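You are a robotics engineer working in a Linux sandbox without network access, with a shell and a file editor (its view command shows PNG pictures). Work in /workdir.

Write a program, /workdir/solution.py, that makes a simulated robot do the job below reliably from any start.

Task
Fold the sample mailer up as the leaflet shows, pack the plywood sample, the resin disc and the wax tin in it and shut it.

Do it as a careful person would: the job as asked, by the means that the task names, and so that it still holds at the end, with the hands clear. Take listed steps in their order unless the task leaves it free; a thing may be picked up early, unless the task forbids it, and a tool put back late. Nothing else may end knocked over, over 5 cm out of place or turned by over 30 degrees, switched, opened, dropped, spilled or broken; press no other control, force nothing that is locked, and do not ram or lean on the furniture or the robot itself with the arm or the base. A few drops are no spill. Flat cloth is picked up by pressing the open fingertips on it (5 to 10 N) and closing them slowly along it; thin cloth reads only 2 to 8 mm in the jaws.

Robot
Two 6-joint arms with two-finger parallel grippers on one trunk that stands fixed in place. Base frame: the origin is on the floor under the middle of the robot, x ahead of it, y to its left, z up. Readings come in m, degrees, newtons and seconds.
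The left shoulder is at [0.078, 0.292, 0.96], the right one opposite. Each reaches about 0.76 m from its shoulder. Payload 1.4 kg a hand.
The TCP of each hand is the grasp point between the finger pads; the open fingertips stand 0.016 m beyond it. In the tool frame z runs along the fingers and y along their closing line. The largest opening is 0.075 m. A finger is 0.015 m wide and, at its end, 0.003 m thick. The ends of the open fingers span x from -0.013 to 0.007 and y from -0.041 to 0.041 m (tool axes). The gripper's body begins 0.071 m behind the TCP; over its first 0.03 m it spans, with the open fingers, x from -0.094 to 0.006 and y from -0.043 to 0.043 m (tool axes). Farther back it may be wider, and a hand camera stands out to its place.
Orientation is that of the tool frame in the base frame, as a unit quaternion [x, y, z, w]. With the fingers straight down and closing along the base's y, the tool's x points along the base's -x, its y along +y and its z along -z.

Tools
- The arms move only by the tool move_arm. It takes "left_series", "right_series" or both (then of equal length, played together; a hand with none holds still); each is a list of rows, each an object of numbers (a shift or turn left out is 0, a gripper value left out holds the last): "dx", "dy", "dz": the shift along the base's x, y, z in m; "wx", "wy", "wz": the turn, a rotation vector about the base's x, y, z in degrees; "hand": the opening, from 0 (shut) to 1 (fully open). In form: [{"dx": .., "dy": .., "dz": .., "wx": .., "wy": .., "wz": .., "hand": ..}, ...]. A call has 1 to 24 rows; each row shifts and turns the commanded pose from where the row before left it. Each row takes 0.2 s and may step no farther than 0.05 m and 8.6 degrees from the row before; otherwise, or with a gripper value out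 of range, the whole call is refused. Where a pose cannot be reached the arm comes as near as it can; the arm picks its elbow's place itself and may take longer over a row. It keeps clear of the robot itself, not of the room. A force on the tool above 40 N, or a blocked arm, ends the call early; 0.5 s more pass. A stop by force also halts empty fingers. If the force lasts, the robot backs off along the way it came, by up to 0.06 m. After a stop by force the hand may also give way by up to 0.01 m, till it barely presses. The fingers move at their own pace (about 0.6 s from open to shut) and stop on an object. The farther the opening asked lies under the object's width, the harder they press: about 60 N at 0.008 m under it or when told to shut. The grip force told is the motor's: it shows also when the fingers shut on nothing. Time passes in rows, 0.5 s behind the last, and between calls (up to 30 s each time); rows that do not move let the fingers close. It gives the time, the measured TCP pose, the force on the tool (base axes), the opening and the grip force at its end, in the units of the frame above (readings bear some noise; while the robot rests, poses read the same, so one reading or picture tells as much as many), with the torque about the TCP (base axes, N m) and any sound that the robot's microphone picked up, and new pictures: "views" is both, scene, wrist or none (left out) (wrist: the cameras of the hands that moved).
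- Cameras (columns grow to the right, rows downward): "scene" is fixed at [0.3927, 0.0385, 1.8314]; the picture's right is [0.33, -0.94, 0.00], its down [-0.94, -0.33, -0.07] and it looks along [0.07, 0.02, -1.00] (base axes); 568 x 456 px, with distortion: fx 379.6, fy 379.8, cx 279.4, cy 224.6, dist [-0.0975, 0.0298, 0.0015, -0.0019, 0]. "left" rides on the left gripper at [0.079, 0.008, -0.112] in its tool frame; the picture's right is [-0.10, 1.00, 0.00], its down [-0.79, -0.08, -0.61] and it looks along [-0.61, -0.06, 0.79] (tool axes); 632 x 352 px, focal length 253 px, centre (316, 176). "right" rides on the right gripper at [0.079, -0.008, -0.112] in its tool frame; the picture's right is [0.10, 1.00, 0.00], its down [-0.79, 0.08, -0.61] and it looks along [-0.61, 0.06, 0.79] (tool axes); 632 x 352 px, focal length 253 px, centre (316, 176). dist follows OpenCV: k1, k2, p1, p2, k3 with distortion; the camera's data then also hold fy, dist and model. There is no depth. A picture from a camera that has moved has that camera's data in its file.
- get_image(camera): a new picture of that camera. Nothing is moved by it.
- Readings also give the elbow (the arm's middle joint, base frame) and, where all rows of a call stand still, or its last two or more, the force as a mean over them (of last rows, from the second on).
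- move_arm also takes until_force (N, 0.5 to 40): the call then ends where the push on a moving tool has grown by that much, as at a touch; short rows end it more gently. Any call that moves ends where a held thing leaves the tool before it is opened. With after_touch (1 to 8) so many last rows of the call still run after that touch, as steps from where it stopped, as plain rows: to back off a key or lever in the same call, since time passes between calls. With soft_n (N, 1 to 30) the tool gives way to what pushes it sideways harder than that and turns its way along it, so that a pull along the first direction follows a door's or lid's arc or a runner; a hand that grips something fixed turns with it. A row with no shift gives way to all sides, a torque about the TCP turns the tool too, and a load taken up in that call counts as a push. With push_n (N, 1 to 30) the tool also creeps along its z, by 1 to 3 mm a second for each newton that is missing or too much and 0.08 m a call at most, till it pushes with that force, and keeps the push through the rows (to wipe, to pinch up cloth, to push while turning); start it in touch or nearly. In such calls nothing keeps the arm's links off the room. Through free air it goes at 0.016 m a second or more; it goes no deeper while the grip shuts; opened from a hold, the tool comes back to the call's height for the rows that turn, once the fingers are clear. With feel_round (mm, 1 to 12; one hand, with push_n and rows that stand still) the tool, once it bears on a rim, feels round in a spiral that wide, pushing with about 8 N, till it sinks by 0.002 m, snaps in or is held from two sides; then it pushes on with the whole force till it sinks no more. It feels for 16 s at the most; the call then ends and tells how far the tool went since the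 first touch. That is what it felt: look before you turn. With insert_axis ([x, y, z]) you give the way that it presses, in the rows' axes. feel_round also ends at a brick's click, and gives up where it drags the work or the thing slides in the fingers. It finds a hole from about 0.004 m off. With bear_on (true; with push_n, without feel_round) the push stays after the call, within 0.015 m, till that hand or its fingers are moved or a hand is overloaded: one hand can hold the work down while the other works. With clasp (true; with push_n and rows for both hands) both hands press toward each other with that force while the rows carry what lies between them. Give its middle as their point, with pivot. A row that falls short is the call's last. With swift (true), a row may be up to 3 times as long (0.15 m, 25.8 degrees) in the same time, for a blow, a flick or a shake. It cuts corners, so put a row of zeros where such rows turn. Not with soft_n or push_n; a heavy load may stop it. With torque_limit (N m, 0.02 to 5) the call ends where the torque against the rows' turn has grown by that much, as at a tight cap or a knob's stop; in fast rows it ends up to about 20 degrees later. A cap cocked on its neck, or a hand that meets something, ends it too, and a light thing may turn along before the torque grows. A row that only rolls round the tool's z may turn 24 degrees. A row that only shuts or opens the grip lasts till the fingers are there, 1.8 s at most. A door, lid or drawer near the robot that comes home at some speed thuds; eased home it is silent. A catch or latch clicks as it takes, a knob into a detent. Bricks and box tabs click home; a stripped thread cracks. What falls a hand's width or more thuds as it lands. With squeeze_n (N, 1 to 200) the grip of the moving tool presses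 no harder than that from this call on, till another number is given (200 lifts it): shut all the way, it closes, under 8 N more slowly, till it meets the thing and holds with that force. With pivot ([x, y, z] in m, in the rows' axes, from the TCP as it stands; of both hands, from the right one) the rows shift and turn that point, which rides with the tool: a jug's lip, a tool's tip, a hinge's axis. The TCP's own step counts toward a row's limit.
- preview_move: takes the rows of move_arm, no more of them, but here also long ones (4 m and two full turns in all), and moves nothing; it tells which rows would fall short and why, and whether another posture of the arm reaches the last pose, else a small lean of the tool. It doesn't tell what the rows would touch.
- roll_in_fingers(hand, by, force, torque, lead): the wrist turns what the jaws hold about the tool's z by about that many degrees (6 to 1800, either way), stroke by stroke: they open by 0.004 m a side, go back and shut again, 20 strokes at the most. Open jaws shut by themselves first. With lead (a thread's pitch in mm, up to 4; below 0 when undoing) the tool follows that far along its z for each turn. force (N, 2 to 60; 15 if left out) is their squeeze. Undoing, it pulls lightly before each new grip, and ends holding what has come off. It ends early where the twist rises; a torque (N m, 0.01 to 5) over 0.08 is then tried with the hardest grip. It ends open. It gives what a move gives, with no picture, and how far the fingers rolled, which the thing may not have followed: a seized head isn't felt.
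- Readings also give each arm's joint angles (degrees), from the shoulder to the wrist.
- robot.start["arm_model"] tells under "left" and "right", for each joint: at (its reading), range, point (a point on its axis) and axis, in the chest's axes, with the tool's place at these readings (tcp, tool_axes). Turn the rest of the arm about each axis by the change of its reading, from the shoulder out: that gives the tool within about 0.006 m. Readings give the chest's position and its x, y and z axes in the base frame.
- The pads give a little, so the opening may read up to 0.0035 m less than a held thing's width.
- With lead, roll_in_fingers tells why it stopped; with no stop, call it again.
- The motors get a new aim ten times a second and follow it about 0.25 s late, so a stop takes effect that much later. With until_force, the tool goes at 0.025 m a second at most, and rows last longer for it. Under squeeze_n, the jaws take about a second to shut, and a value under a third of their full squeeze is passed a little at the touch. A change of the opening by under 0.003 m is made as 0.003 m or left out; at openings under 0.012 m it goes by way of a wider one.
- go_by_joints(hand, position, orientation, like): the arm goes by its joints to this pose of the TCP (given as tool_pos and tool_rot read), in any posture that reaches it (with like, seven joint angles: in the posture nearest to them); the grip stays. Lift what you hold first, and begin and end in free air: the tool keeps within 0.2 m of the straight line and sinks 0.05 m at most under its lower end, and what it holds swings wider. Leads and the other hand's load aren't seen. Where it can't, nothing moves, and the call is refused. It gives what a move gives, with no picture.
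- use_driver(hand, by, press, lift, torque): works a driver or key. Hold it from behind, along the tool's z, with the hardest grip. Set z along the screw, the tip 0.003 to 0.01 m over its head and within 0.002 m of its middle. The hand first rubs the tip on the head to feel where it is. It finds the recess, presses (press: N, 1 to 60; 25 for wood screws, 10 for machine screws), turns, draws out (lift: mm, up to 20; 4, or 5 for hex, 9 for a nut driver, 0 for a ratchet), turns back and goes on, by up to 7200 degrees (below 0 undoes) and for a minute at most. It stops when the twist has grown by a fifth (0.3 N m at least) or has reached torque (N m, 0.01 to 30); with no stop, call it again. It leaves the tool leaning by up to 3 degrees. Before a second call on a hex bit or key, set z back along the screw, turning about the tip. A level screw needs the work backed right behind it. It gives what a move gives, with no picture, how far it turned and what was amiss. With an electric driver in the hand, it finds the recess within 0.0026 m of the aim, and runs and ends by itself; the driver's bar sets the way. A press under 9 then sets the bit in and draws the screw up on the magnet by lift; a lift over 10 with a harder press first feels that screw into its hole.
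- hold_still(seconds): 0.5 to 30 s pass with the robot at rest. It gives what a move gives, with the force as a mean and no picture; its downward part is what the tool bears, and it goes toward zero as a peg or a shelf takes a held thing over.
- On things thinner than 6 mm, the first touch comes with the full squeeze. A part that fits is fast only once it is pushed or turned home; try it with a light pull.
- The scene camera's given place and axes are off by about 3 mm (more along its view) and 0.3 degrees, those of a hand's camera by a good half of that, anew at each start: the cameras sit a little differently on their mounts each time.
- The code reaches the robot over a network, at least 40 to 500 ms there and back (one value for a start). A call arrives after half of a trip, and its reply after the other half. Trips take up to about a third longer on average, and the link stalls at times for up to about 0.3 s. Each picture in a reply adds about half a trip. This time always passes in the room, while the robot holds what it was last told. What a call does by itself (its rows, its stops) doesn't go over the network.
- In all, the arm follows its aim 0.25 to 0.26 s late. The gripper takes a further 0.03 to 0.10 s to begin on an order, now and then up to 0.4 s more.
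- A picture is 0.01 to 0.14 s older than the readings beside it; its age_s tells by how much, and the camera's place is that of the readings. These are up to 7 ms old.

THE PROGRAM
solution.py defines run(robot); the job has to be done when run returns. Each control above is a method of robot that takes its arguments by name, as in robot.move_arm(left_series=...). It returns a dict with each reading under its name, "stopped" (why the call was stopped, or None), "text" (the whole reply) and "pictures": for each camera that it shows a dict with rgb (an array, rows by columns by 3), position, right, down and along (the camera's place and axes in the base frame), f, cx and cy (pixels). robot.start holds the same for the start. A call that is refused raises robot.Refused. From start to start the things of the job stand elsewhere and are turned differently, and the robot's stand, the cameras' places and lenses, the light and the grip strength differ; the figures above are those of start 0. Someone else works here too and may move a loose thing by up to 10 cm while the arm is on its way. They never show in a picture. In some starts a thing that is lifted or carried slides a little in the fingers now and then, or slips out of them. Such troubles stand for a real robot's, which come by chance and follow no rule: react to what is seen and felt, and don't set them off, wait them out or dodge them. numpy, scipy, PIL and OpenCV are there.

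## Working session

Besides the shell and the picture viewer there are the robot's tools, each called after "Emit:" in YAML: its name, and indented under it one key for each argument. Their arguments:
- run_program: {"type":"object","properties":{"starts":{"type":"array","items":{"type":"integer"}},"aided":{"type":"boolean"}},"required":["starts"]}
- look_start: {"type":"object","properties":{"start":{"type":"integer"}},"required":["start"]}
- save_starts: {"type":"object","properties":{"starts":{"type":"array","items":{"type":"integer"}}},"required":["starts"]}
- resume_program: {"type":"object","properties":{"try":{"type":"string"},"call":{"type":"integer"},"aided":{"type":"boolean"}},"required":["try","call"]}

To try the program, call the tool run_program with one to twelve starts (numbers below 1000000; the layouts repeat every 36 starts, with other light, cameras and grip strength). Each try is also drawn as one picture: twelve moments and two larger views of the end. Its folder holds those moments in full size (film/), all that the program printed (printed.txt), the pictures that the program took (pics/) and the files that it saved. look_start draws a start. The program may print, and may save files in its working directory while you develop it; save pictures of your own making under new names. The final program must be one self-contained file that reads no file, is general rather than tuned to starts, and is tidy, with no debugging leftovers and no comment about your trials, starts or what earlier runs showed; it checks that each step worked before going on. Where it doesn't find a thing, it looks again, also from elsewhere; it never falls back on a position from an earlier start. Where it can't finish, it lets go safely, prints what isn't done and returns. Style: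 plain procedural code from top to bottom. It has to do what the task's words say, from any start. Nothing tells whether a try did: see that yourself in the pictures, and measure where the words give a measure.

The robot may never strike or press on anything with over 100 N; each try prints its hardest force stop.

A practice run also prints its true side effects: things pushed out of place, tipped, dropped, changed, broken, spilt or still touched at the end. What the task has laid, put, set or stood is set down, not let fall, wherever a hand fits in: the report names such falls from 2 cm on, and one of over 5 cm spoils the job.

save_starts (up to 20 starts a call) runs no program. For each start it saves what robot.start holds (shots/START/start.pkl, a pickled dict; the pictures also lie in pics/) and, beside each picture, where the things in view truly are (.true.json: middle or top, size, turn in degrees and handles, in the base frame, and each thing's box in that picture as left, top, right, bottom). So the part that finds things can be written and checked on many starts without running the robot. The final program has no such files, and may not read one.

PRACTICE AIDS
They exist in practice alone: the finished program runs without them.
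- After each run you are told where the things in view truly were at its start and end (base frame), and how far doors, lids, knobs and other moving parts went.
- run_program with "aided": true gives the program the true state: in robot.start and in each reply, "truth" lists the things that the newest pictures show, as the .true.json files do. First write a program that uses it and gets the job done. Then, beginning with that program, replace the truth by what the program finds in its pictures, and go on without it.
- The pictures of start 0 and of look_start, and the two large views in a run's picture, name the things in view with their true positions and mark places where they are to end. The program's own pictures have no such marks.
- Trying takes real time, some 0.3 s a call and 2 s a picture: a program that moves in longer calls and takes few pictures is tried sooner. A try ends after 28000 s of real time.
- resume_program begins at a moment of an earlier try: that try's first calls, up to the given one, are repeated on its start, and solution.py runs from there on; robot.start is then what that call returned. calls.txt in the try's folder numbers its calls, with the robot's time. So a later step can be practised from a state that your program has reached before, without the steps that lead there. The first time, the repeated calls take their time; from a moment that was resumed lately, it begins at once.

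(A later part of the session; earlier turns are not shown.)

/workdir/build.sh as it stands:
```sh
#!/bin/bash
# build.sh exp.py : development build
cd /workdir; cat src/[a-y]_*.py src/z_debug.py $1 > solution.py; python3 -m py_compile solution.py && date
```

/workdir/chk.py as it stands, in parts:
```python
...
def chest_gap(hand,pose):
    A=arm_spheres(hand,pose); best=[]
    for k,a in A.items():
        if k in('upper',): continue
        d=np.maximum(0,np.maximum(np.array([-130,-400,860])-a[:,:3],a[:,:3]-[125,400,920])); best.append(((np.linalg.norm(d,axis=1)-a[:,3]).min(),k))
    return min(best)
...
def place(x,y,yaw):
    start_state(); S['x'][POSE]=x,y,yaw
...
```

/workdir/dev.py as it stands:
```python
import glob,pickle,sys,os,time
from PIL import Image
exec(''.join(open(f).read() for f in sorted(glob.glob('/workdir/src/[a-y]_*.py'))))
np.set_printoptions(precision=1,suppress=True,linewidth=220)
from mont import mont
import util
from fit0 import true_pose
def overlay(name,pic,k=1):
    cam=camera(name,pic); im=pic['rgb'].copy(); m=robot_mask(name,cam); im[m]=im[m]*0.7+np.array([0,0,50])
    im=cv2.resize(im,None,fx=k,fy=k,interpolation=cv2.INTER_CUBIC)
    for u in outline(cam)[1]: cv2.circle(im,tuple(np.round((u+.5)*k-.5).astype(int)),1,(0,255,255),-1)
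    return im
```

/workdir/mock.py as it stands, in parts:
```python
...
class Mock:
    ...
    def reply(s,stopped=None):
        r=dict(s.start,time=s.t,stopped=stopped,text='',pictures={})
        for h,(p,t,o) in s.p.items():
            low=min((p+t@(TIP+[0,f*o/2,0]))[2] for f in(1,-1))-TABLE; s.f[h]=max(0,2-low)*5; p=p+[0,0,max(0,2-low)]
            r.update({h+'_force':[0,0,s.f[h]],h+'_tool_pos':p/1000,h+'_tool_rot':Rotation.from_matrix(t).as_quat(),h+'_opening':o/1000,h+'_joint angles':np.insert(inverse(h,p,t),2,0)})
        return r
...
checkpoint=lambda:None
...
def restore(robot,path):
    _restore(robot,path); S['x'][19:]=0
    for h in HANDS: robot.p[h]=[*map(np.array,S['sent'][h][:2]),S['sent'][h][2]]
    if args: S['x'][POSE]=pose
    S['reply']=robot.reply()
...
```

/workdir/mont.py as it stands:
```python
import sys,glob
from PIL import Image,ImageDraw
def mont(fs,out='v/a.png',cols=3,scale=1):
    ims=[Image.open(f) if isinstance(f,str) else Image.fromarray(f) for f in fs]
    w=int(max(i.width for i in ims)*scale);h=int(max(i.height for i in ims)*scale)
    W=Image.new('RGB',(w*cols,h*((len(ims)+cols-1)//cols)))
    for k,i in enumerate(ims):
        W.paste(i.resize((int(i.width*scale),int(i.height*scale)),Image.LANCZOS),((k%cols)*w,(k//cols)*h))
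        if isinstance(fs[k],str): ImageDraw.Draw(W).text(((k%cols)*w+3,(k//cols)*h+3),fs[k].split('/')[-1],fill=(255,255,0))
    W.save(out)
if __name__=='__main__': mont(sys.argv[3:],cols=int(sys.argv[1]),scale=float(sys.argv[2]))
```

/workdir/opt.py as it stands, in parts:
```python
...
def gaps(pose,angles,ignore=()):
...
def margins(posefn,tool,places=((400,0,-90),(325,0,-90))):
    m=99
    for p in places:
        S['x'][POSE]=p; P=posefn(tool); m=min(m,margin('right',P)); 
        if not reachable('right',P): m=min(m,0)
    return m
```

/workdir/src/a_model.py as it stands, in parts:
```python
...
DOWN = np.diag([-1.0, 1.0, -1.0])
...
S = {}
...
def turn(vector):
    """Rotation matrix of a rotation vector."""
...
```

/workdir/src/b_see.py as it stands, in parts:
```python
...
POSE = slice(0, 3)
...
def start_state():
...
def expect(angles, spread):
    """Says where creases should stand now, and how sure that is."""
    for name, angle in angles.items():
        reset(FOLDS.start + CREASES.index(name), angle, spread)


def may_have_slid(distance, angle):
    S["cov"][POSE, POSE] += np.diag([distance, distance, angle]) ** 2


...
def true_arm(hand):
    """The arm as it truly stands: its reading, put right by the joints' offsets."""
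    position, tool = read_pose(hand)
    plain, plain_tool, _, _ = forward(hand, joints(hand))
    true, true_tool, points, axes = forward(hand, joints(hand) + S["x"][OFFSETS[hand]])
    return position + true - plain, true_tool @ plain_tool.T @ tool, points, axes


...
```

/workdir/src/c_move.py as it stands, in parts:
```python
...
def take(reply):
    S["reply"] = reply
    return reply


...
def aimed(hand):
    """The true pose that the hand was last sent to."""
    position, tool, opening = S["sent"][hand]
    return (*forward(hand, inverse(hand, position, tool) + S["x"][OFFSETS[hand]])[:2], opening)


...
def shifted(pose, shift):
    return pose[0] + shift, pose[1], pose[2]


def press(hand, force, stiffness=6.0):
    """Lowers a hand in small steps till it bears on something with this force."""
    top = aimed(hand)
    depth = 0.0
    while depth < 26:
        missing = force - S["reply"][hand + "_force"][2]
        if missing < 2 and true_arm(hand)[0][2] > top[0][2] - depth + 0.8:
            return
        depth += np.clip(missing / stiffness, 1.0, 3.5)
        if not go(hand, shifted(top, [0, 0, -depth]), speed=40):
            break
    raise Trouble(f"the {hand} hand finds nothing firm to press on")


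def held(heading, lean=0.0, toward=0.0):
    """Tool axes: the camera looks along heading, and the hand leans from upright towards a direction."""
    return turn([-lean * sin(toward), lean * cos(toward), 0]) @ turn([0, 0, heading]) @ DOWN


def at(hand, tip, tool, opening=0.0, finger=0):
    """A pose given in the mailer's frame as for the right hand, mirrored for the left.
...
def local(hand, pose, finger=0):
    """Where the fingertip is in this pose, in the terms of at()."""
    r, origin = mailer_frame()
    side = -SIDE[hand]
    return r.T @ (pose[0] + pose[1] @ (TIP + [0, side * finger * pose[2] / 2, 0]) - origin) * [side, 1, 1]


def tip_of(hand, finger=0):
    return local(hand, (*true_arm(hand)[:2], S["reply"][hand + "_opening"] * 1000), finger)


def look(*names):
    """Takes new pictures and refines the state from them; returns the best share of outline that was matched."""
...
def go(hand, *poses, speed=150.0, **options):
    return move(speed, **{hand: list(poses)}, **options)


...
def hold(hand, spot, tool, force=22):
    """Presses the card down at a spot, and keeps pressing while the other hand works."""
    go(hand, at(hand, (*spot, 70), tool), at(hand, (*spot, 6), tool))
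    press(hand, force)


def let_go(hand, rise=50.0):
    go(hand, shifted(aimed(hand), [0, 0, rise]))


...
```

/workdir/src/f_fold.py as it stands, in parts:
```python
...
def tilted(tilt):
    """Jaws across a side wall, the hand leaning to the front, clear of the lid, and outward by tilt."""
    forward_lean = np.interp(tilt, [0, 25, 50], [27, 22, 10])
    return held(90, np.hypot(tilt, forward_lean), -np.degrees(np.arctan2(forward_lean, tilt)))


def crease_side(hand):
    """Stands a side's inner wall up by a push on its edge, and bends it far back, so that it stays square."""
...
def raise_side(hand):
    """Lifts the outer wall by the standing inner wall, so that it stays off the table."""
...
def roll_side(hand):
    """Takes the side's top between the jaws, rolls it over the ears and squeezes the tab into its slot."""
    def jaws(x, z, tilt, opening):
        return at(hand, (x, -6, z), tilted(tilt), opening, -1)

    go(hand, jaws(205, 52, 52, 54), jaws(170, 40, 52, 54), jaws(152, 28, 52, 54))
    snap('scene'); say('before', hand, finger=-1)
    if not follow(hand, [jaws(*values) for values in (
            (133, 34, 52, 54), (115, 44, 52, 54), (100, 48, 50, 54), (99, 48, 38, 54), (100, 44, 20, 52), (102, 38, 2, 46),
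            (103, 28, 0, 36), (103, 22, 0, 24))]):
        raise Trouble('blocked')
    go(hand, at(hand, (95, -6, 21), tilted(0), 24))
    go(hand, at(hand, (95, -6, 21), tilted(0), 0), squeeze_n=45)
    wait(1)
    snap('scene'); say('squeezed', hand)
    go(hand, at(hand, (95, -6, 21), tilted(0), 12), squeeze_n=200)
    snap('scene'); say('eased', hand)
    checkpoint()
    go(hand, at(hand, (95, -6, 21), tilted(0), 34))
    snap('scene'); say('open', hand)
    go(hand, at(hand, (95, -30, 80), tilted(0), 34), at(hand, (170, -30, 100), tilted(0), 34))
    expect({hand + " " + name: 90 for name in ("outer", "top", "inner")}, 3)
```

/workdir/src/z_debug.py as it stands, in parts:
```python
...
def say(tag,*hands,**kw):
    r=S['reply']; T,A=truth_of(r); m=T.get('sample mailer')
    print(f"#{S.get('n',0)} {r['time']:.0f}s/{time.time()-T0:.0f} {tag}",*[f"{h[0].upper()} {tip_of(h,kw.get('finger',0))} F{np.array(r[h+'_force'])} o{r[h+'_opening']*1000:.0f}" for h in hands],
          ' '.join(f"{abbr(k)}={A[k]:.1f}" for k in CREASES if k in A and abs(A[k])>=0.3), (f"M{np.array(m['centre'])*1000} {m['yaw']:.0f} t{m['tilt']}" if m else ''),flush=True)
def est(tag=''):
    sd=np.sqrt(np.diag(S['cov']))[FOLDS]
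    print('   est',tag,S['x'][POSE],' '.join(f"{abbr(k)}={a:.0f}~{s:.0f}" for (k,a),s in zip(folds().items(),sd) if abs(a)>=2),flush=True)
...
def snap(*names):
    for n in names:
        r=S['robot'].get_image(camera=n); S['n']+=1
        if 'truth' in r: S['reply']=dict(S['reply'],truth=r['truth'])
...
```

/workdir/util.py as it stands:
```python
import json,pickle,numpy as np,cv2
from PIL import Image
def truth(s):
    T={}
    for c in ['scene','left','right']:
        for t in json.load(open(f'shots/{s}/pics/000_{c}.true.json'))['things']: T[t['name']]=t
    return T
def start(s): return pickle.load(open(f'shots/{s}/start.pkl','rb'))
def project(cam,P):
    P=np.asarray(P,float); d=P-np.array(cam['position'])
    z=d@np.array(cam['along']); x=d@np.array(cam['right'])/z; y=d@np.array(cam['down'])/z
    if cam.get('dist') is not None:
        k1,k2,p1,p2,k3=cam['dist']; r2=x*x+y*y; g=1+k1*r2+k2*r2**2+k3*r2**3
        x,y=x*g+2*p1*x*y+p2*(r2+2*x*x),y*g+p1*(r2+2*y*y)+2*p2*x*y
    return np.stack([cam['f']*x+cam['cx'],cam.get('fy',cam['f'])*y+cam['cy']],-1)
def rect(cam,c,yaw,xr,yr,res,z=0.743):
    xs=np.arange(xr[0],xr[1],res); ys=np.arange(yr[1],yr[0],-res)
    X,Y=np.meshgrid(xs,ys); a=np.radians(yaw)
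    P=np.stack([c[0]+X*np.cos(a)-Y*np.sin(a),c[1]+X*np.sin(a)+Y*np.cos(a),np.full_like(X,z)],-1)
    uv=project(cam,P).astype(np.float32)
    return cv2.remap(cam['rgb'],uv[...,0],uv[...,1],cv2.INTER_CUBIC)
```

View /workdir/runs/046_start15/film.png

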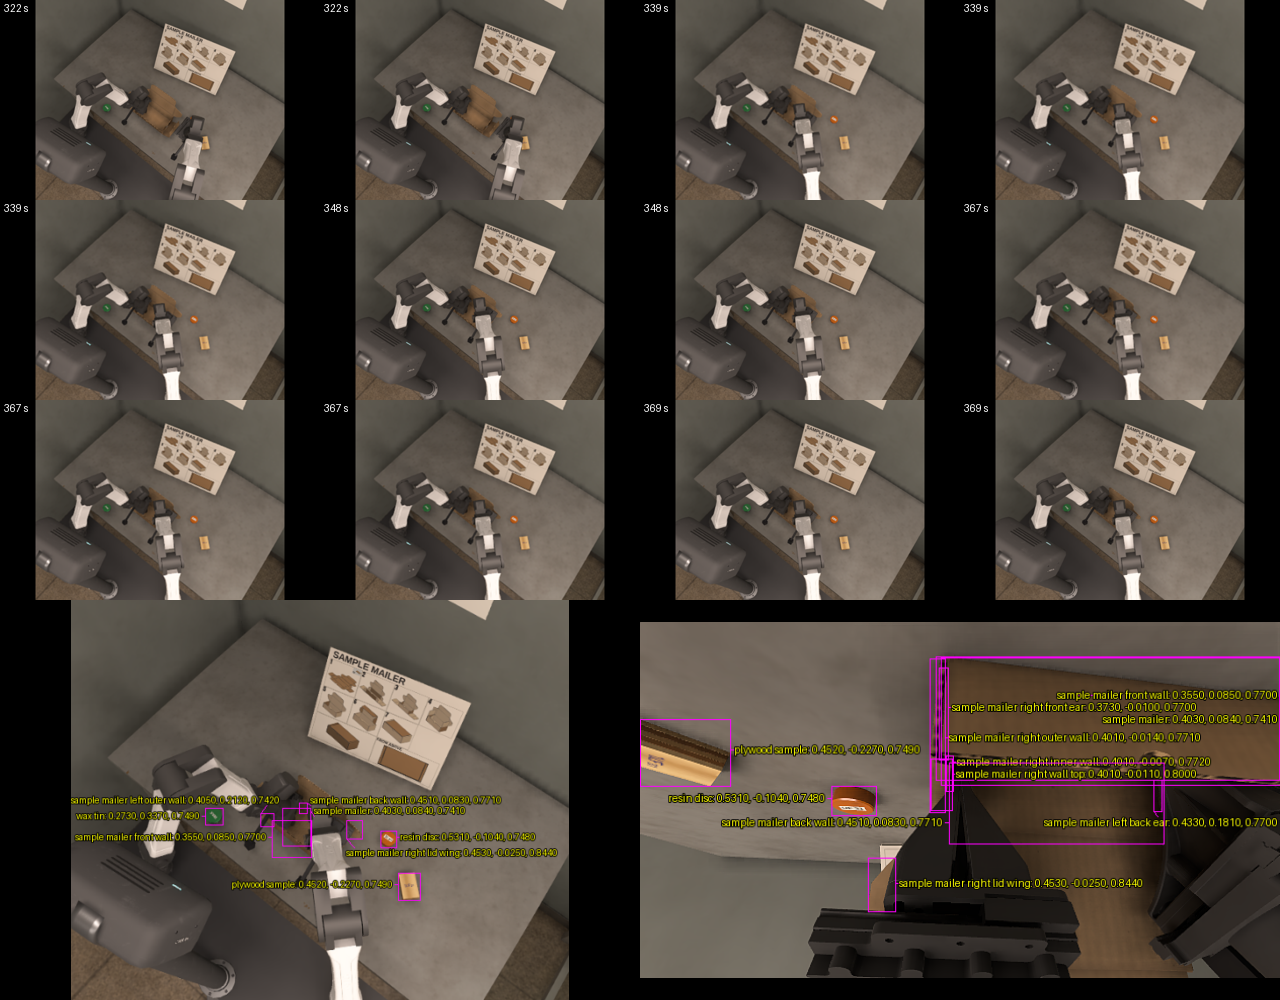

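```bash
cd /workdir
python3 - <<'EOF'
s=open('/workdir/src/f_fold.py').read()
a=s.index("    go(hand, at(hand, (95, -6, 21), tilted(0), 24))")
s=s[:a]+'''    clicks = S["clicks"]
    go(hand, at(hand, (95, -6, 21), tilted(0), 24))
    go(hand, at(hand, (95, -6, 21), tilted(0), 0), squeeze_n=45)
    say('squeezed', hand)
    go(hand, at(hand, (95, -6, 21), tilted(0), 12), squeeze_n=200)
    wall = tip_of(hand)[0]
    go(hand, at(hand, (wall, -6, 21), tilted(0), 30))
    snap('scene'); say(f'open {wall}', hand)
    seat(hand, wall)


def seat(hand, wall):
    go(hand, at(hand, (wall, -6, 78), tilted(0), 30), at(hand, (wall - 2, 0, 78), tilted(0)))
    go(hand, at(hand, (wall - 2, 0, 64), tilted(0)))
    press(hand, 14)
    snap('scene'); say('pressed', hand)
    go(hand, at(hand, (wall, -10, 90), tilted(0)), at(hand, (170, -10, 110), tilted(15)))
    expect({hand + " " + name: 90 for name in ("outer", "top", "inner")}, 3)
    expect({hand + " " + name: 90 for name in ("front ear", "back ear")}, 1)
    expect({"front": 88, "back": 87}, 2)
'''
open('/workdir/src/f_fold.py','w').write(s)
s=open('/workdir/src/c_move.py').read()
s=s.replace('''    S["reply"] = reply
''','''    S["reply"] = reply
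    S["clicks"] = S.get("clicks", 0) + reply["text"].count("click")
''',1)
open('/workdir/src/c_move.py','w').write(s)
EOF
cat > exp.py <<'EOF'


def experiment(robot):
    restore(robot,'/workdir/runs/045_start15/state_278.pkl'); S['talk']=1
    a,b='left','right'
    seat(b,97.2); snap('scene'); say('free',b)
    let_go(a,80); go(a,at(a,(190,-30,120),tilted(10),70))
    may_have_slid(4,1.5); look('left','right'); est(); checkpoint()
    a,b=b,a
    go(a,at(a,(100,-20,120),held(90,31,-65)))
    hold(a,(48,-2),held(90,31,-65),25)
    say('hold',a)
    crease_side(b)
    snap('scene'); say('free',b); checkpoint()
    raise_side(b)
    snap('scene'); say('free',b); checkpoint()
    roll_side(b)
    snap('scene'); say('free',b)
    let_go(a,80); go(a,at(a,(190,-30,120),tilted(10),70))
    may_have_slid(4,1.5); look('left','right','scene'); est(); checkpoint()
EOF
./build.sh exp.py;  python3 mock.py  | tail
```

```text
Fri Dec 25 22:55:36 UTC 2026Traceback (most recent call last):
  File "/workdir/mock.py", line 66, in <module>
    m=Mock(); run(m); print('mock ok, sim time',round(m.t))
              ~~~^^^
  File "<string>", line 889, in run
  File "<string>", line 908, in experiment
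  File "<string>", line 835, in seat
  File "<string>", line 520, in press
Trouble: the right hand finds nothing firm to press on
```

Emit:
resume_program:
  try: "045_start15"
  call: 278
  aided: true

```text
start 15: the program crashed; ended at 379 s after 34 calls; force stops 1, the hardest at 42 N; side effects: sample box is still touched; picture: runs/047_start15/film.png
truly, at the start (base frame, m): sample mailer middle [0.393, 0.075, 0.741], turned -89.0 degrees; plywood sample middle [0.452, -0.227, 0.749], turned -45.0 degrees; sample mailer inside top [0.397, 0.075, 0.743], turned -89.0 degrees; resin disc middle [0.531, -0.104, 0.748], turned 92.0 degrees; wax tin middle [0.273, 0.337, 0.749], turned 83.0 degrees; sample mailer right front ear middle [0.32, -0.041, 0.741], turned to -0.0 degrees (shut 90.0, open 0.0); sample mailer left front ear middle [0.318, 0.189, 0.741], turned to -0.0 degrees (shut 90.0, open 0.0); sample mailer left outer wall middle [0.392, 0.202, 0.741], turned to -0.0 degrees (shut 90.0, open 0.0); sample mailer right outer wall middle [0.394, -0.053, 0.741], turned to -0.0 degrees (shut 90.0, open 0.0); sample mailer right wall top middle [0.395, -0.085, 0.741], turned to -0.0 degrees (shut 90.0, open 0.0); sample mailer left wall top middle [0.392, 0.235, 0.741], turned to -0.0 degrees (shut 90.0, open 0.0); sample mailer right inner wall middle [0.395, -0.116, 0.741], turned to -0.0 degrees (shut 90.0, open 0.0); sample mailer front wall middle [0.318, 0.074, 0.741], turned to 0.0 degrees (shut 90.0, open 0.0); sample mailer left inner wall middle [0.391, 0.266, 0.741], turned to -0.0 degrees (shut 90.0, open 0.0); sample mailer left back ear middle [0.466, 0.191, 0.741], turned to 0.0 degrees (shut 90.0, open 0.0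); sample mailer back wall middle [0.469, 0.076, 0.741], turned to -0.0 degrees (shut 90.0, open 0.0)
truly, at the end (base frame, m): sample mailer middle [0.403, 0.086, 0.741], turned -91.0 degrees; plywood sample middle [0.452, -0.227, 0.749], turned -45.0 degrees; sample mailer inside top [0.407, 0.086, 0.743], turned -91.0 degrees; resin disc middle [0.531, -0.104, 0.748], turned 92.0 degrees; wax tin middle [0.273, 0.337, 0.749], turned 83.0 degrees; sample mailer left inner wall middle [0.406, 0.277, 0.742], turned to 0.0 degrees (shut 90.0, open 0.0); sample mailer right inner wall middle [0.401, -0.006, 0.771], turned to 84.7 degrees (shut 90.0, open 0.0); sample mailer right front ear middle [0.374, -0.009, 0.769], turned to 89.4 degrees (shut 90.0, open 0.0); sample mailer right outer wall middle [0.401, -0.013, 0.771], turned to 89.5 degrees (shut 90.0, open 0.0); sample mailer left wall top middle [0.406, 0.246, 0.742], turned to 0.0 degrees (shut 90.0, open 0.0); sample mailer right back ear middle [0.429, -0.01, 0.77], turned to 89.4 degrees (shut 90.0, open 0.0); sample mailer right wall top middle [0.401, -0.009, 0.799], turned to 94.5 degrees (shut 90.0, open 0.0); sample mailer front wall middle [0.356, 0.087, 0.77], turned to 88.3 degrees (shut 90.0, open 0.0); sample mailer left outer wall middle [0.405, 0.213, 0.742], turned to 0.2 degrees (shut 90.0, open 0.0); sample mailer back wall middle [0.45, 0.085, 0.771], turned to 88.2 degrees (shut 90.0, open 0.0); sample mailer left front ear middle [0.378, 0.182, 0.769], turned to 87.6 degrees (shut 90.0, open 0.0)
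truly, parts that move: sample mailer right front ear turns from 90 (shut) to 0 (open) degrees: -0 at the start, -0 to 89.4 on the way, 89.4 at the end; sample mailer left front ear turns from 90 (shut) to 0 (open) degrees: -0 at the start, -0 to 87.6 on the way, 87.6 at the end; sample mailer left outer wall turns from 90 (shut) to 0 (open) degrees: -0 at the start, -0 to 0.2 on the way, 0.2 at the end; sample mailer right outer wall turns from 90 (shut) to 0 (open) degrees: -0 at the start, -0 to 89.7 on the way, 89.5 at the end; sample mailer right wall top turns from 90 (shut) to 0 (open) degrees: -0 at the start, -0 to 94.9 on the way, 94.5 at the end; sample mailer left wall top turns from 90 (shut) to 0 (open) degrees: -0 at the start, -0 to -0 on the way, 0 at the end; sample mailer right inner wall turns from 90 (shut) to 0 (open) degrees: -0 at the start, -0 to 100.5 on the way, 84.7 at the end; sample mailer front wall turns from 90 (shut) to 0 (open) degrees: 0 at the start, 0 to 88.3 on the way, 88.3 at the end
   !! 282 ['heard: click']
#288 355s/20 pressed R [95.6  1.3 61.3] F[-3.9 -2.1 12.1] o0 front=88.3 back=86.5 LFE=87.6 LBE=83.0 RFE=89.4 RBE=89.4 RO=89.7 RT=94.8 RI=85.6 M[402.  85. 741.] -91 t0
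#290 357s/24 free R [169.5  -8.2 108.6] F[-2.8 -1.2 -1.7] o0 front=88.3 back=86.7 LFE=87.6 LBE=83.0 LW=22.0 RFE=89.4 RO=89.5 RT=94.5 M[402.  85. 741.] -91 t0
   est  [403.8  86.8 -90.6] front=87~1 back=87~1 LFE=89~7 LBE=85~4 LW=28~1 RFE=90~1 RBE=90~1 RO=89~1 RT=90~3 RI=90~3
   checkpoint 294
#301 369s/44 hold R [49.7 -2.7  5.2] F[ -9.1 -10.   23.3] o0 front=88.3 back=88.1 lid=-0.7 LW=23.9 RFE=89.4 RBE=89.4 RO=89.5 RT=94.5 RI=84.8 M[402.  85. 741.] -91 t0
   !! 312 ['stopped in row 1 (left hand): the force on the tool passed its limit at 42 N (the readings are from after the stop); the commanded pose is now the measured one']
Traceback (most recent call last):
  File "solution.py", line 889, in run
    try: experiment(robot)
         ~~~~~~~~~~^^^^^^^
  File "solution.py", line 915, in experiment
    crease_side(b)
    ~~~~~~~~~~~^^^
  File "solution.py", line 778, in crease_side
    press(hand, 10, 4)
    ~~~~~^^^^^^^^^^^^^
  File "solution.py", line 520, in press
    raise Trouble(f"the {hand} hand finds nothing firm to press on")
<run_path>.Trouble: the left hand finds nothing firm to press on
```

```bash
cd /workdir && cat > d9.py <<'EOF'
# d9.py RUN HAND A B [finger]: aim and tip in the mailer's frame per call
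import sys
exec(open('/workdir/dev.py').read())
import pickle,glob
run,hand,a,b=sys.argv[1],sys.argv[2],int(sys.argv[3]),int(sys.argv[4]); fg=int(sys.argv[5]) if len(sys.argv)>5 else 0
start_state()
for n,sent,r,x in pickle.load(open(glob.glob(f'runs/{run}*/moves.pkl')[0],'rb')):
    S['reply']=r; S['x']=x; S['sent']=sent
    if a<=n<=b: print(n, round(r['time'],1), 'aim',local(hand,aimed(hand),fg).round(1),'tip',tip_of(hand,fg).round(1),'F',r[hand+'_force'],round(r[hand+'_opening']*1000), [l[:100] for l in r['text'].split('\n') if 'heard' in l or 'stopped' in l])
EOF
python3 d9.py 047 left 300 320 -1; python3 d9.py 047 right 279 301
```

```text
300 368.1 aim [228.6 -40.6 114.2] tip [230.7 -38.8 109.5] F [0.1, 0.3, -2.0] 70 []
301 369.0 aim [228.6 -40.6 114.2] tip [230.7 -38.8 109.5] F [0.6, 0.4, -1.5] 70 []
302 370.3 aim [227. -22.  45.] tip [228.3 -22.5  41.3] F [-4.2, -0.5, 1.3] 70 []
304 371.7 aim [226. -22.   5.] tip [227.3 -22.7   2.7] F [-7.8, -0.3, 22.9] 70 []
305 372.6 aim [226. -22.   4.] tip [227.3 -23.1   1.9] F [-10.1, -0.8, 28.4] 70 []
306 373.5 aim [226. -22.   3.] tip [227.3 -23.1   2.2] F [-7.1, -1.0, 28.0] 70 []
307 374.4 aim [226. -22.   2.] tip [227.7 -23.9   0.8] F [-8.6, -0.8, 31.4] 70 []
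308 375.3 aim [226. -22.   1.] tip [228.1 -24.2   0.4] F [-9.1, -1.7, 31.0] 70 []
309 376.2 aim [226. -22.   0.] tip [227.9 -24.6  -0.4] F [-9.5, -2.0, 31.2] 70 []
310 377.1 aim [226. -22.  -1.] tip [228.  -25.1  -1. ] F [-8.6, -1.1, 33.1] 70 []
311 378.0 aim [226. -22.  -2.] tip [228.  -25.5  -1.3] F [-8.8, -1.4, 34.3] 70 []
312 379.0 aim [226. -22.  -3.] tip [228.  -23.4   2.7] F [-7.6, -1.8, 22.4] 70 ['stopped in row 1 (left hand): the force on the tool passed its limit at 42 N (the readings are from ']
279 348.1 aim [95.2  0.  78. ] tip [95.9  0.1 79.5] F [-3.3, -2.5, 0.2] 0 []
280 349.1 aim [95.2  0.  64. ] tip [95.7  1.6 67.4] F [0.3, 0.2, 0.9] 0 []
281 350.0 aim [95.2  0.  61.8] tip [95.7  1.1 64.9] F [-0.8, -0.2, 2.5] 0 []
282 350.9 aim [95.2  0.  59.9] tip [94.8  0.9 63.9] F [-2.1, -1.9, 5.1] 0 ['heard: click']
283 351.8 aim [95.2  0.  58.4] tip [95.4  1.  63.5] F [-0.3, 0.8, 6.5] 0 []
284 352.6 aim [95.2  0.  57.2] tip [95.2  1.1 61.9] F [-0.4, 1.2, 8.1] 0 []
285 353.5 aim [95.2  0.  56.2] tip [95.2  1.  61.7] F [0.6, 0.2, 8.3] 0 []
286 354.5 aim [95.2  0.  55.2] tip [95.5  1.2 61.4] F [-3.8, -3.0, 11.3] 0 []
287 355.4 aim [95.2  0.  54.2] tip [95.6  1.3 61.3] F [-3.9, -2.1, 12.1] 0 []
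289 357.4 aim [170. -10. 110.] tip [169.5  -8.2 108.6] F [-2.8, -1.2, -1.7] 0 []
291 359.0 aim [170. -10. 110.] tip [169.6  -8.1 108.8] F [0.1, -0.5, -0.5] 0 []
292 360.6 aim [170. -10. 110.] tip [169.6  -8.  108.8] F [-0.5, -0.5, -1.2] 0 []
295 362.6 aim [100. -20. 120.] tip [ 99.  -18.4 120.1] F [-3.2, -3.2, 0.3] 0 []
296 364.5 aim [48. -2.  6.] tip [49.8 -1.5  7.9] F [-1.0, -0.2, 3.4] 0 []
297 365.4 aim [48.  -2.   2.5] tip [49.1 -2.3  6.8] F [-4.1, -4.4, 10.5] 0 []
298 366.3 aim [48.  -2.   0.1] tip [49.5 -2.8  5.9] F [-7.5, -8.2, 16.1] 0 []
299 367.2 aim [48.  -2.  -1.4] tip [49.5 -2.7  6. ] F [-6.7, -6.9, 16.3] 0 []
300 368.1 aim [48.  -2.  -2.8] tip [49.7 -2.6  5.4] F [-8.3, -9.5, 21.5] 0 []
301 369.0 aim [48.  -2.  -3.8] tip [49.7 -2.7  5.2] F [-9.1, -10.0, 23.3] 0 []
```

```bash
cd /workdir && python3 - <<'EOF'
s=open('/workdir/src/c_move.py').read()
s=s.replace('''        if missing < 2 and true_arm(hand)[0][2] > top[0][2] - depth + 0.8:
''','''        if missing < -4 or missing < 2 and true_arm(hand)[0][2] > top[0][2] - depth + 0.8:
''',1)
open('/workdir/src/c_move.py','w').write(s)
EOF
sed -i 's/    press(hand, 14)/    press(hand, 10, 4)/' src/f_fold.py
cat > exp.py <<'EOF'


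def experiment(robot):
    restore(robot,'/workdir/runs/047_start15/state_294.pkl'); S['talk']=1
    b,a='left','right'
    S['sent'][b]=shifted(S['sent'][b],[0,0,-5])
    go(a,at(a,(100,-20,120),held(90,31,-65)))
    hold(a,(48,-2),held(90,31,-65),25)
    say('hold',a)
    crease_side(b)
    snap('scene'); say('free',b); checkpoint()
    raise_side(b)
    snap('scene'); say('free',b); checkpoint()
    roll_side(b)
    snap('scene'); say('free',b)
    let_go(a,80); go(a,at(a,(190,-30,120),tilted(10),70))
    may_have_slid(4,1.5); look('left','right','scene'); est(); checkpoint()
EOF
./build.sh exp.py
```

```text
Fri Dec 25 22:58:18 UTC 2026
```

Emit:
resume_program:
  try: "047_start15"
  call: 294
  aided: true

```text
start 15: the program crashed; ended at 408 s after 41 calls; force stops 0; side effects: sample box is still touched; sample box left side is still touched; picture: runs/048_start15/film.png
truly, at the start (base frame, m): sample mailer middle [0.393, 0.075, 0.741], turned -89.0 degrees; plywood sample middle [0.452, -0.227, 0.749], turned -45.0 degrees; sample mailer inside top [0.397, 0.075, 0.743], turned -89.0 degrees; resin disc middle [0.531, -0.104, 0.748], turned 92.0 degrees; wax tin middle [0.273, 0.337, 0.749], turned 83.0 degrees; sample mailer right front ear middle [0.32, -0.041, 0.741], turned to -0.0 degrees (shut 90.0, open 0.0); sample mailer left front ear middle [0.318, 0.189, 0.741], turned to -0.0 degrees (shut 90.0, open 0.0); sample mailer left outer wall middle [0.392, 0.202, 0.741], turned to -0.0 degrees (shut 90.0, open 0.0); sample mailer right outer wall middle [0.394, -0.053, 0.741], turned to -0.0 degrees (shut 90.0, open 0.0); sample mailer right wall top middle [0.395, -0.085, 0.741], turned to -0.0 degrees (shut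 90.0, open 0.0); sample mailer left wall top middle [0.392, 0.235, 0.741], turned to -0.0 degrees (shut 90.0, open 0.0); sample mailer right inner wall middle [0.395, -0.116, 0.741], turned to -0.0 degrees (shut 90.0, open 0.0); sample mailer front wall middle [0.318, 0.074, 0.741], turned to 0.0 degrees (shut 90.0, open 0.0); sample mailer left inner wall middle [0.391, 0.266, 0.741], turned to -0.0 degrees (shut 90.0, open 0.0); sample mailer left back ear middle [0.466, 0.191, 0.741], turned to 0.0 degrees (shut 90.0, open 0.0); sample mailer back wall middle [0.469, 0.076, 0.741], turned to -0.0 degrees (shut 90.0, open 0.0)
truly, at the end (base frame, m): sample mailer middle [0.407, 0.087, 0.741], turned -91.0 degrees; plywood sample middle [0.452, -0.227, 0.749], turned -45.0 degrees; sample mailer inside top [0.411, 0.087, 0.743], turned -91.0 degrees; resin disc middle [0.531, -0.104, 0.748], turned 92.0 degrees; wax tin middle [0.273, 0.337, 0.749], turned 83.0 degrees; sample mailer left inner wall middle [0.409, 0.156, 0.802], turned to 86.4 degrees (shut 90.0, open 0.0); sample mailer left wall top middle [0.409, 0.184, 0.803], turned to 12.0 degrees (shut 90.0, open 0.0); sample mailer right inner wall middle [0.405, -0.004, 0.771], turned to 84.7 degrees (shut 90.0, open 0.0); sample mailer left front ear middle [0.382, 0.183, 0.769], turned to 90.0 degrees (shut 90.0, open 0.0); sample mailer right front ear middle [0.377, -0.007, 0.769], turned to 89.4 degrees (shut 90.0, open 0.0); sample mailer right outer wall middle [0.404, -0.011, 0.771], turned to 89.5 degrees (shut 90.0, open 0.0); sample mailer left outer wall middle [0.409, 0.185, 0.771], turned to 90.4 degrees (shut 90.0, open 0.0); sample mailer right back ear middle [0.433, -0.008, 0.77],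 turned to 89.3 degrees (shut 90.0, open 0.0); sample mailer right wall top middle [0.405, -0.008, 0.799], turned to 94.6 degrees (shut 90.0, open 0.0); sample mailer left back ear middle [0.438, 0.182, 0.77], turned to 90.0 degrees (shut 90.0, open 0.0); sample mailer left lid wing middle [0.447, 0.163, 0.846], turned to 121.5 degrees (shut 90.0, open 0.0)
truly, parts that move: sample mailer right front ear turns from 90 (shut) to 0 (open) degrees: -0 at the start, -0 to 89.4 on the way, 89.4 at the end; sample mailer left front ear turns from 90 (shut) to 0 (open) degrees: -0 at the start, -0 to 90 on the way, 90 at the end; sample mailer left outer wall turns from 90 (shut) to 0 (open) degrees: -0 at the start, -0.1 to 90.4 on the way, 90.4 at the end; sample mailer right outer wall turns from 90 (shut) to 0 (open) degrees: -0 at the start, -0 to 89.7 on the way, 89.5 at the end; sample mailer right wall top turns from 90 (shut) to 0 (open) degrees: -0 at the start, -0 to 94.9 on the way, 94.6 at the end; sample mailer left wall top turns from 90 (shut) to 0 (open) degrees: -0 at the start, -0 to 21.8 on the way, 12 at the end; sample mailer right inner wall turns from 90 (shut) to 0 (open) degrees: -0 at the start, -0 to 100.5 on the way, 84.7 at the end; sample mailer front wall turns from 90 (shut) to 0 (open) degrees: 0 at the start, 0 to 88.4 on the way, 88.4 at the end
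ront=88.4 back=88.2 LFE=87.6 LT=11.2 LI=82.9 RFE=89.4 RBE=89.4 RO=89.5 RT=94.5 RI=84.7 M[404.  87. 741.] -91 t0
   checkpoint 314
#316 389s/77 gripped L [160.9 -16.   36.2] F[3.2 0.4 2. ] o2 front=88.4 back=88.2 LFE=87.6 LT=9.9 LI=81.6 RFE=89.4 RBE=89.4 RO=89.5 RT=94.5 RI=84.7 M[404.  87. 741.] -91 t0
#319 393s/87 raised L [117.1 -17.   93.6] F[ 0.9  4.1 -2.7] o2 front=88.4 back=85.9 LFE=87.6 LW=57.3 LT=5.9 LI=30.5 RFE=89.4 RBE=89.3 RO=89.5 RT=94.6 RI=84.7 M[404.  88. 741.] -90 t0
#323 398s/97 free L [190.3 -15.5 121.6] F[-3.7 -0.9 -0.3] o46 front=88.4 back=88.1 lid=-0.7 LW=31.5 LT=7.5 LI=54.6 RFE=89.4 RBE=89.4 RO=89.5 RT=94.6 RI=84.7 M[404.  88. 741.] -90 t0
   checkpoint 323
#325 400s/102 before L [155.   -5.5  27.4] F[ 4.6  2.4 -3. ] o54 front=88.4 LFE=87.5 LBE=83.1 LO=32.4 LT=13.5 LI=92.5 RFE=89.4 RBE=89.4 RO=89.5 RT=94.6 RI=84.7 M[405.  88. 741.] -90 t0
#327 401s/106 miss [-0.9 -8.7  6.3] lead [0. 0. 0.] L [125.4  -7.1  48.4] F[ 3.2  7.2 -2. ] o54 front=88.4 LFE=87.5 LBE=83.1 LO=35.7 LT=12.3 LI=101.7 RFE=89.4 RBE=89.4 RO=89.5 RT=94.6 RI=84.7 M[405.  88. 741.] -90 t0
#329 402s/109 miss [ -5.1 -11.5  10.6] lead [-0.7 -7.   5.1] L [111.   -2.7  53.4] F[ 3.4  9.2 -3.4] o55 front=88.4 LFE=87.5 LBE=83.1 LO=47.6 LT=5.9 LI=106.6 RFE=89.4 RBE=89.3 RO=89.5 RT=94.6 RI=84.7 M[407.  87. 741.] -91 t0
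#331 404s/113 miss [-2.7  3.2  2.3] lead [ -4.8 -16.2  10. ] L [80.3 -4.7 65.4] F[ 5.5  5.8 -4.2] o55 front=88.4 LFE=90.0 LBE=90.1 LO=90.4 LT=9.9 LI=77.4 RFE=89.4 RBE=89.3 RO=89.5 RT=94.6 RI=84.7 M[407.  87. 741.] -91 t0
#333 405s/117 miss [-0.6  1.7 -2.6] lead [ -7.  -13.7  10. ] L [76.8 -7.2 66.6] F[ 2.6  4.9 -6. ] o55 front=88.4 LFE=90.0 LBE=90.0 LO=90.4 LT=10.3 LI=77.4 RFE=89.4 RBE=89.3 RO=89.5 RT=94.6 RI=84.7 M[407.  87. 741.] -91 t0
#335 407s/122 miss [ 0.8  3.5 -7.4] lead [ -7.5 -12.3   7.9] L [72.6 -8.  60.1] F[3.4 3.  0.8] o52 LFE=90.0 LBE=90.0 LW=121.8 LO=90.4 LT=12.0 LI=86.3 RFE=89.4 RBE=89.3 RO=89.5 RT=94.6 RI=84.7 M[407.  87. 741.] -91 t0
Traceback (most recent call last):
  File "solution.py", line 889, in run
    try: experiment(robot)
         ~~~~~~~~~~^^^^^^^
  File "solution.py", line 916, in experiment
    roll_side(b)
    ~~~~~~~~~^^^
  File "solution.py", line 820, in roll_side
    raise Trouble('blocked')
<run_path>.Trouble: blocked
```

```bash
cd /workdir && head -9 runs/048_start15/printed.txt | cut -c1-200;  python3 d9.py 048 left 301 316 -1; ls runs/048_start15/pics | grep png; python3 mont.py 3 1 $(ls runs/048_start15/pics/*scene.png | head -6)
```

```text
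#301 369s/38 hold R [49.3 -1.9  5.5] F[-8.1 -9.4 23.1] o0 front=88.3 back=88.1 lid=-0.7 LW=23.9 RFE=89.4 RBE=89.4 RO=89.5 RT=94.5 RI=84.8 M[403.  86. 741.] -91 t0
#307 375s/50 level 3.4 L [216.6 -22.7   4.9] F[-0.2  5.8  1.2] o70 front=88.3 back=88.2 LFE=87.6 LT=0.5 LI=0.3 RFE=89.4 RBE=89.4 RO=89.5 RT=94.5 RI=84.7 M[403.  86. 741.] -91 t0
#309 377s/54 up L [188.3 -21.6  45.6] F[-1.7  6.   4.5] o70 front=88.3 back=88.2 LFE=87.6 LT=21.8 LI=37.9 RFE=89.4 RBE=89.4 RO=89.5 RT=94.5 RI=84.7 M[404.  86. 741.] -91 t0
#312 382s/64 over L [112.5 -20.9  20.5] F[0.1 1.  2.7] o70 front=88.4 back=88.2 LFE=87.6 LBE=82.9 LO=0.9 LI=144.6 RFE=89.4 RBE=89.4 RO=89.5 RT=94.5 RI=84.7 M[404.  87. 741.] -91 t0
#314 384s/69 free L [146.7 -25.   49.9] F[ 2.4 -0.3 -0.6] o70 front=88.4 back=88.2 LFE=87.6 LT=11.2 LI=82.9 RFE=89.4 RBE=89.4 RO=89.5 RT=94.5 RI=84.7 M[404.  87. 741.] -91 t0
   checkpoint 314
#316 389s/77 gripped L [160.9 -16.   36.2] F[3.2 0.4 2. ] o2 front=88.4 back=88.2 LFE=87.6 LT=9.9 LI=81.6 RFE=89.4 RBE=89.4 RO=89.5 RT=94.5 RI=84.7 M[404.  87. 741.] -91 t0
#319 393s/87 raised L [117.1 -17.   93.6] F[ 0.9  4.1 -2.7] o2 front=88.4 back=85.9 LFE=87.6 LW=57.3 LT=5.9 LI=30.5 RFE=89.4 RBE=89.3 RO=89.5 RT=94.6 RI=84.7 M[404.  88. 741.] -90 t0
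#323 398s/97 free L [190.3 -15.5 121.6] F[-3.7 -0.9 -0.3] o46 front=88.4 back=88.1 lid=-0.7 LW=31.5 LT=7.5 LI=54.6 RFE=89.4 RBE=89.4 RO=89.5 RT=94.6 RI=84.7 M[404.  88. 741.] -90 t0
301 369.0 aim [228.6 -40.6 109.2] tip [230.6 -38.7 109.6] F [-0.1, -0.1, -1.0] 70 []
302 370.3 aim [227. -22.  45.] tip [228.6 -22.1  46.7] F [1.1, 0.0, 0.1] 70 []
304 371.7 aim [226. -22.   5.] tip [226.2 -22.5   4.8] F [-2.5, -0.1, 2.4] 70 []
305 372.6 aim [226.  -22.    3.1] tip [225.8 -22.8   3.5] F [-4.3, 0.1, 9.2] 70 []
306 373.5 aim [226.  -22.    2.1] tip [226.3 -23.    3.4] F [-1.7, 0.2, 11.1] 70 []
307 375.2 aim [201.  -22.    3.4] tip [216.6 -22.7   4.9] F [-0.2, 5.8, 1.2] 70 []
308 376.7 aim [168. -22.  47.] tip [188.3 -21.6  45.6] F [-1.7, 6.0, 4.5] 70 []
310 378.5 aim [107. -22.  20.] tip [112.8 -20.7  20.5] F [-0.2, 1.1, 3.1] 70 []
311 382.2 aim [107. -22.  20.] tip [112.5 -20.9  20.5] F [0.1, 1.0, 2.7] 70 []
313 384.3 aim [180. -22.  45.] tip [181.  -23.7  44. ] F [2.4, -0.3, -0.6] 70 []
315 385.9 aim [178.2 -15.   37.3] tip [179.3 -16.2  36.8] F [1.7, -1.1, -0.2] 44 []
316 388.9 aim [156.2 -15.   37.3] tip [162.1 -16.   36.2] F [3.2, 0.4, 2.0] 2 []
345_right.png
355_left.png
361_scene.png
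364_scene.png
366_scene.png
371_scene.png
375_scene.png
377_scene.png
379_scene.png
381_scene.png
383_scene.png
385_scene.png
387_scene.png
```

```bash
cd /workdir
cat > k6.py <<'EOF'
exec(open('/workdir/opt.py').read())
import itertools
base={'front':88,'back':88,'right wing':28,'left wing':28,'left outer':90,'left top':90,'left inner':90}
for k in ('front ear','back ear'): base['right '+k]=base['left '+k]=90
IGN=('right outer','right top','right inner','right front ear','right back ear','bottom')
def tool(tilt,f,yaw=0): return turn([f,0,0])@turn([0,tilt,0])@turn([0,0,90+yaw])@DOWN
def tool2(tilt,f,yaw=0): return turn([0,0,yaw])@turn([0,tilt,0])@turn([f,0,0])@turn([0,0,90])@DOWN
place(400,0,-90)
W={'over':(107,20,35,70),'mid':(146,46,28,70),'grip':(158,37,0,0),'raised':(105,93,-8,0),'r0':(152,28,52,54),'r1':(133,34,52,54),'r2':(100,48,50,54),'r3':(99,48,38,54),'r4':(100,44,20,52),'r5':(102,38,2,46),'r6':(103,22,0,24)}
for name,(x,z,tilt,o) in W.items():
    out=[]
    for f,y,yaw in itertools.product((15,22,29,36),(-8,-18,-28),(0,-12)):
        fn=lambda T:at('right',(x,y,z),T,o,-1); T=tool2(tilt,f,yaw); S['x'][POSE]=400,0,-90
        g=gaps(fn(T),base,IGN); k=min(g,key=g.get); m=margins(fn,T,((412,0,-90),(325,0,-90)))
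        S['x'][POSE]=325,0,-90; c=chest_gap('right',fn(T))[0]
        out.append((f,y,yaw,round(g[k]),k[:7],round(m),round(c)))
    print(name,[o for o in out if o[3]>6 and o[5]>8][:14])
EOF
python3 k6.py
```

```text
over [(15, -28, -12, 10, 'right w', 24, 34), (22, -8, 0, 7, 'right w', 26, 48), (22, -8, -12, 8, 'right w', 23, 45), (22, -18, 0, 9, 'right w', 24, 39), (22, -18, -12, 14, 'right w', 21, 35), (22, -28, 0, 12, 'right w', 22, 29), (22, -28, -12, 17, 'front', 19, 25), (29, -8, 0, 13, 'right w', 20, 42), (29, -8, -12, 18, 'right w', 18, 40), (29, -18, 0, 17, 'right w', 18, 33), (29, -18, -12, 22, 'front', 16, 31), (36, -8, 0, 21, 'right w', 15, 42), (36, -8, -12, 25, 'front', 15, 42), (36, -18, 0, 18, 'front', 13, 35)]
mid [(15, -8, 0, 8, 'right w', 35, 60), (15, -18, 0, 16, 'right w', 32, 50), (15, -18, -12, 9, 'right w', 29, 47), (15, -28, 0, 24, 'right w', 30, 40), (15, -28, -12, 17, 'right w', 27, 37), (22, -8, 0, 16, 'right w', 28, 48), (22, -8, -12, 9, 'right w', 25, 47), (22, -18, 0, 24, 'right w', 25, 38), (22, -18, -12, 17, 'right w', 23, 37), (22, -28, 0, 23, 'front', 23, 28), (22, -28, -12, 26, 'right w', 21, 27), (29, -8, 0, 23, 'right w', 21, 38), (29, -8, -12, 17, 'right w', 20, 38), (29, -18, 0, 31, 'front', 19, 28)]
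grip [(15, -18, -12, 7, 'right w', 42, 51), (15, -28, 0, 8, 'right w', 39, 40), (15, -28, -12, 9, 'right w', 39, 41), (22, -8, -12, 11, 'right w', 38, 49), (22, -18, 0, 11, 'right w', 34, 38), (22, -18, -12, 14, 'right w', 36, 39), (22, -28, 0, 18, 'right w', 32, 28), (22, -28, -12, 19, 'right w', 34, 29), (29, -8, 0, 13, 'right w', 30, 38), (29, -8, -12, 14, 'right w', 32, 39), (29, -18, 0, 21, 'right w', 28, 28), (29, -18, -12, 20, 'right w', 31, 29), (36, -8, 0, 23, 'right w', 23, 35), (36, -8, -12, 21, 'right w', 27, 37)]
raised [(15, -28, 0, 10, 'flap', 43, 44), (22, -18, 0, 14, 'flap', 52, 38), (22, -28, 0, 24, 'flap', 52, 28), (22, -28, -12, 13, 'flap', 46, 32), (29, -8, 0, 19, 'flap', 50, 38), (29, -8, -12, 8, 'flap', 53, 41), (29, -18, 0, 29, 'flap', 48, 28), (29, -18, -12, 17, 'flap', 52, 31), (36, -8, 0, 35, 'flap', 44, 29), (36, -8, -12, 23, 'flap', 50, 33)]
r0 [(15, -8, 0, 19, 'right w', 27, 61), (15, -8, -12, 21, 'right w', 18, 48), (15, -18, 0, 26, 'right w', 24, 51), (15, -18, -12, 28, 'right w', 15, 39), (15, -28, 0, 26, 'front', 22, 41), (15, -28, -12, 31, 'front', 13, 29), (22, -8, 0, 23, 'right w', 19, 51), (22, -8, -12, 25, 'right w', 11, 42), (22, -18, 0, 31, 'right w', 17, 41), (22, -18, -12, 32, 'right w', 9, 32), (22, -28, 0, 26, 'front', 14, 32), (29, -8, 0, 28, 'right w', 12, 45), (29, -18, 0, 32, 'front', 10, 37)]
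r1 [(15, -8, 0, 7, 'right w', 26, 60), (15, -8, -12, 10, 'right w', 18, 48), (15, -18, 0, 15, 'right w', 24, 50), (15, -18, -12, 19, 'right w', 15, 38), (15, -28, 0, 22, 'right w', 21, 40), (15, -28, -12, 28, 'front', 13, 28), (22, -8, 0, 14, 'right w', 19, 49), (22, -8, -12, 16, 'right w', 11, 40), (22, -18, 0, 22, 'right w', 16, 40), (22, -18, -12, 25, 'right w', 9, 30), (22, -28, 0, 22, 'front', 14, 30), (29, -8, 0, 21, 'right w', 12, 43), (29, -18, 0, 30, 'front', 10, 34)]
r2 [(15, -18, 0, 11, 'right w', 25, 50), (15, -18, -12, 14, 'right w', 18, 38), (15, -28, 0, 15, 'front', 23, 40), (15, -28, -12, 14, 'front', 15, 28), (22, -8, 0, 12, 'right w', 20, 48), (22, -8, -12, 15, 'right w', 14, 38), (22, -18, 0, 19, 'right w', 18, 38), (22, -18, -12, 21, 'front', 12, 28), (22, -28, 0, 15, 'front', 16, 28), (29, -8, 0, 20, 'right w', 14, 38), (29, -8, -12, 23, 'right w', 10, 32), (29, -18, 0, 22, 'front', 12, 28), (36, -8, 0, 27, 'right w', 9, 33)]
r3 [(15, -8, 0, 9, 'right w', 32, 60), (15, -8, -12, 9, 'right w', 27, 52), (15, -18, 0, 14, 'right w', 30, 50), (15, -18, -12, 16, 'right w', 25, 42), (15, -28, 0, 14, 'front', 28, 40), (15, -28, -12, 13, 'front', 23, 32), (22, -8, 0, 14, 'right w', 26, 48), (22, -8, -12, 18, 'right w', 22, 42), (22, -18, 0, 20, 'right w', 23, 38), (22, -18, -12, 19, 'front', 20, 32), (22, -28, 0, 14, 'front', 21, 28), (29, -8, 0, 20, 'right w', 19, 38), (29, -8, -12, 23, 'front', 17, 34), (29, -18, 0, 21, 'front', 17, 28)]
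r4 [(22, -18, 0, 9, 'right w', 34, 38), (22, -18, -12, 9, 'flap', 33, 38), (22, -28, 0, 12, 'front', 32, 28), (22, -28, -12, 10, 'front', 32, 28), (29, -8, 0, 11, 'right w', 30, 38), (29, -8, -12, 13, 'flap', 31, 39), (29, -18, 0, 16, 'front', 28, 28), (29, -18, -12, 13, 'front', 29, 29), (36, -8, 0, 18, 'front', 24, 32), (36, -8, -12, 16, 'front', 27, 34)]
r5 [(22, -18, 0, 10, 'right w', 46, 38), (22, -28, -12, 7, 'front', 47, 33), (29, -8, 0, 13, 'right w', 42, 38), (29, -18, 0, 11, 'front', 40, 28), (29, -18, -12, 11, 'front', 44, 33), (36, -8, 0, 15, 'front', 36, 35), (36, -8, -12, 14, 'front', 42, 40), (36, -18, -12, 7, 'front', 40, 31)]
r6 [(29, -8, 0, 8, 'right w', 40, 42)]
```

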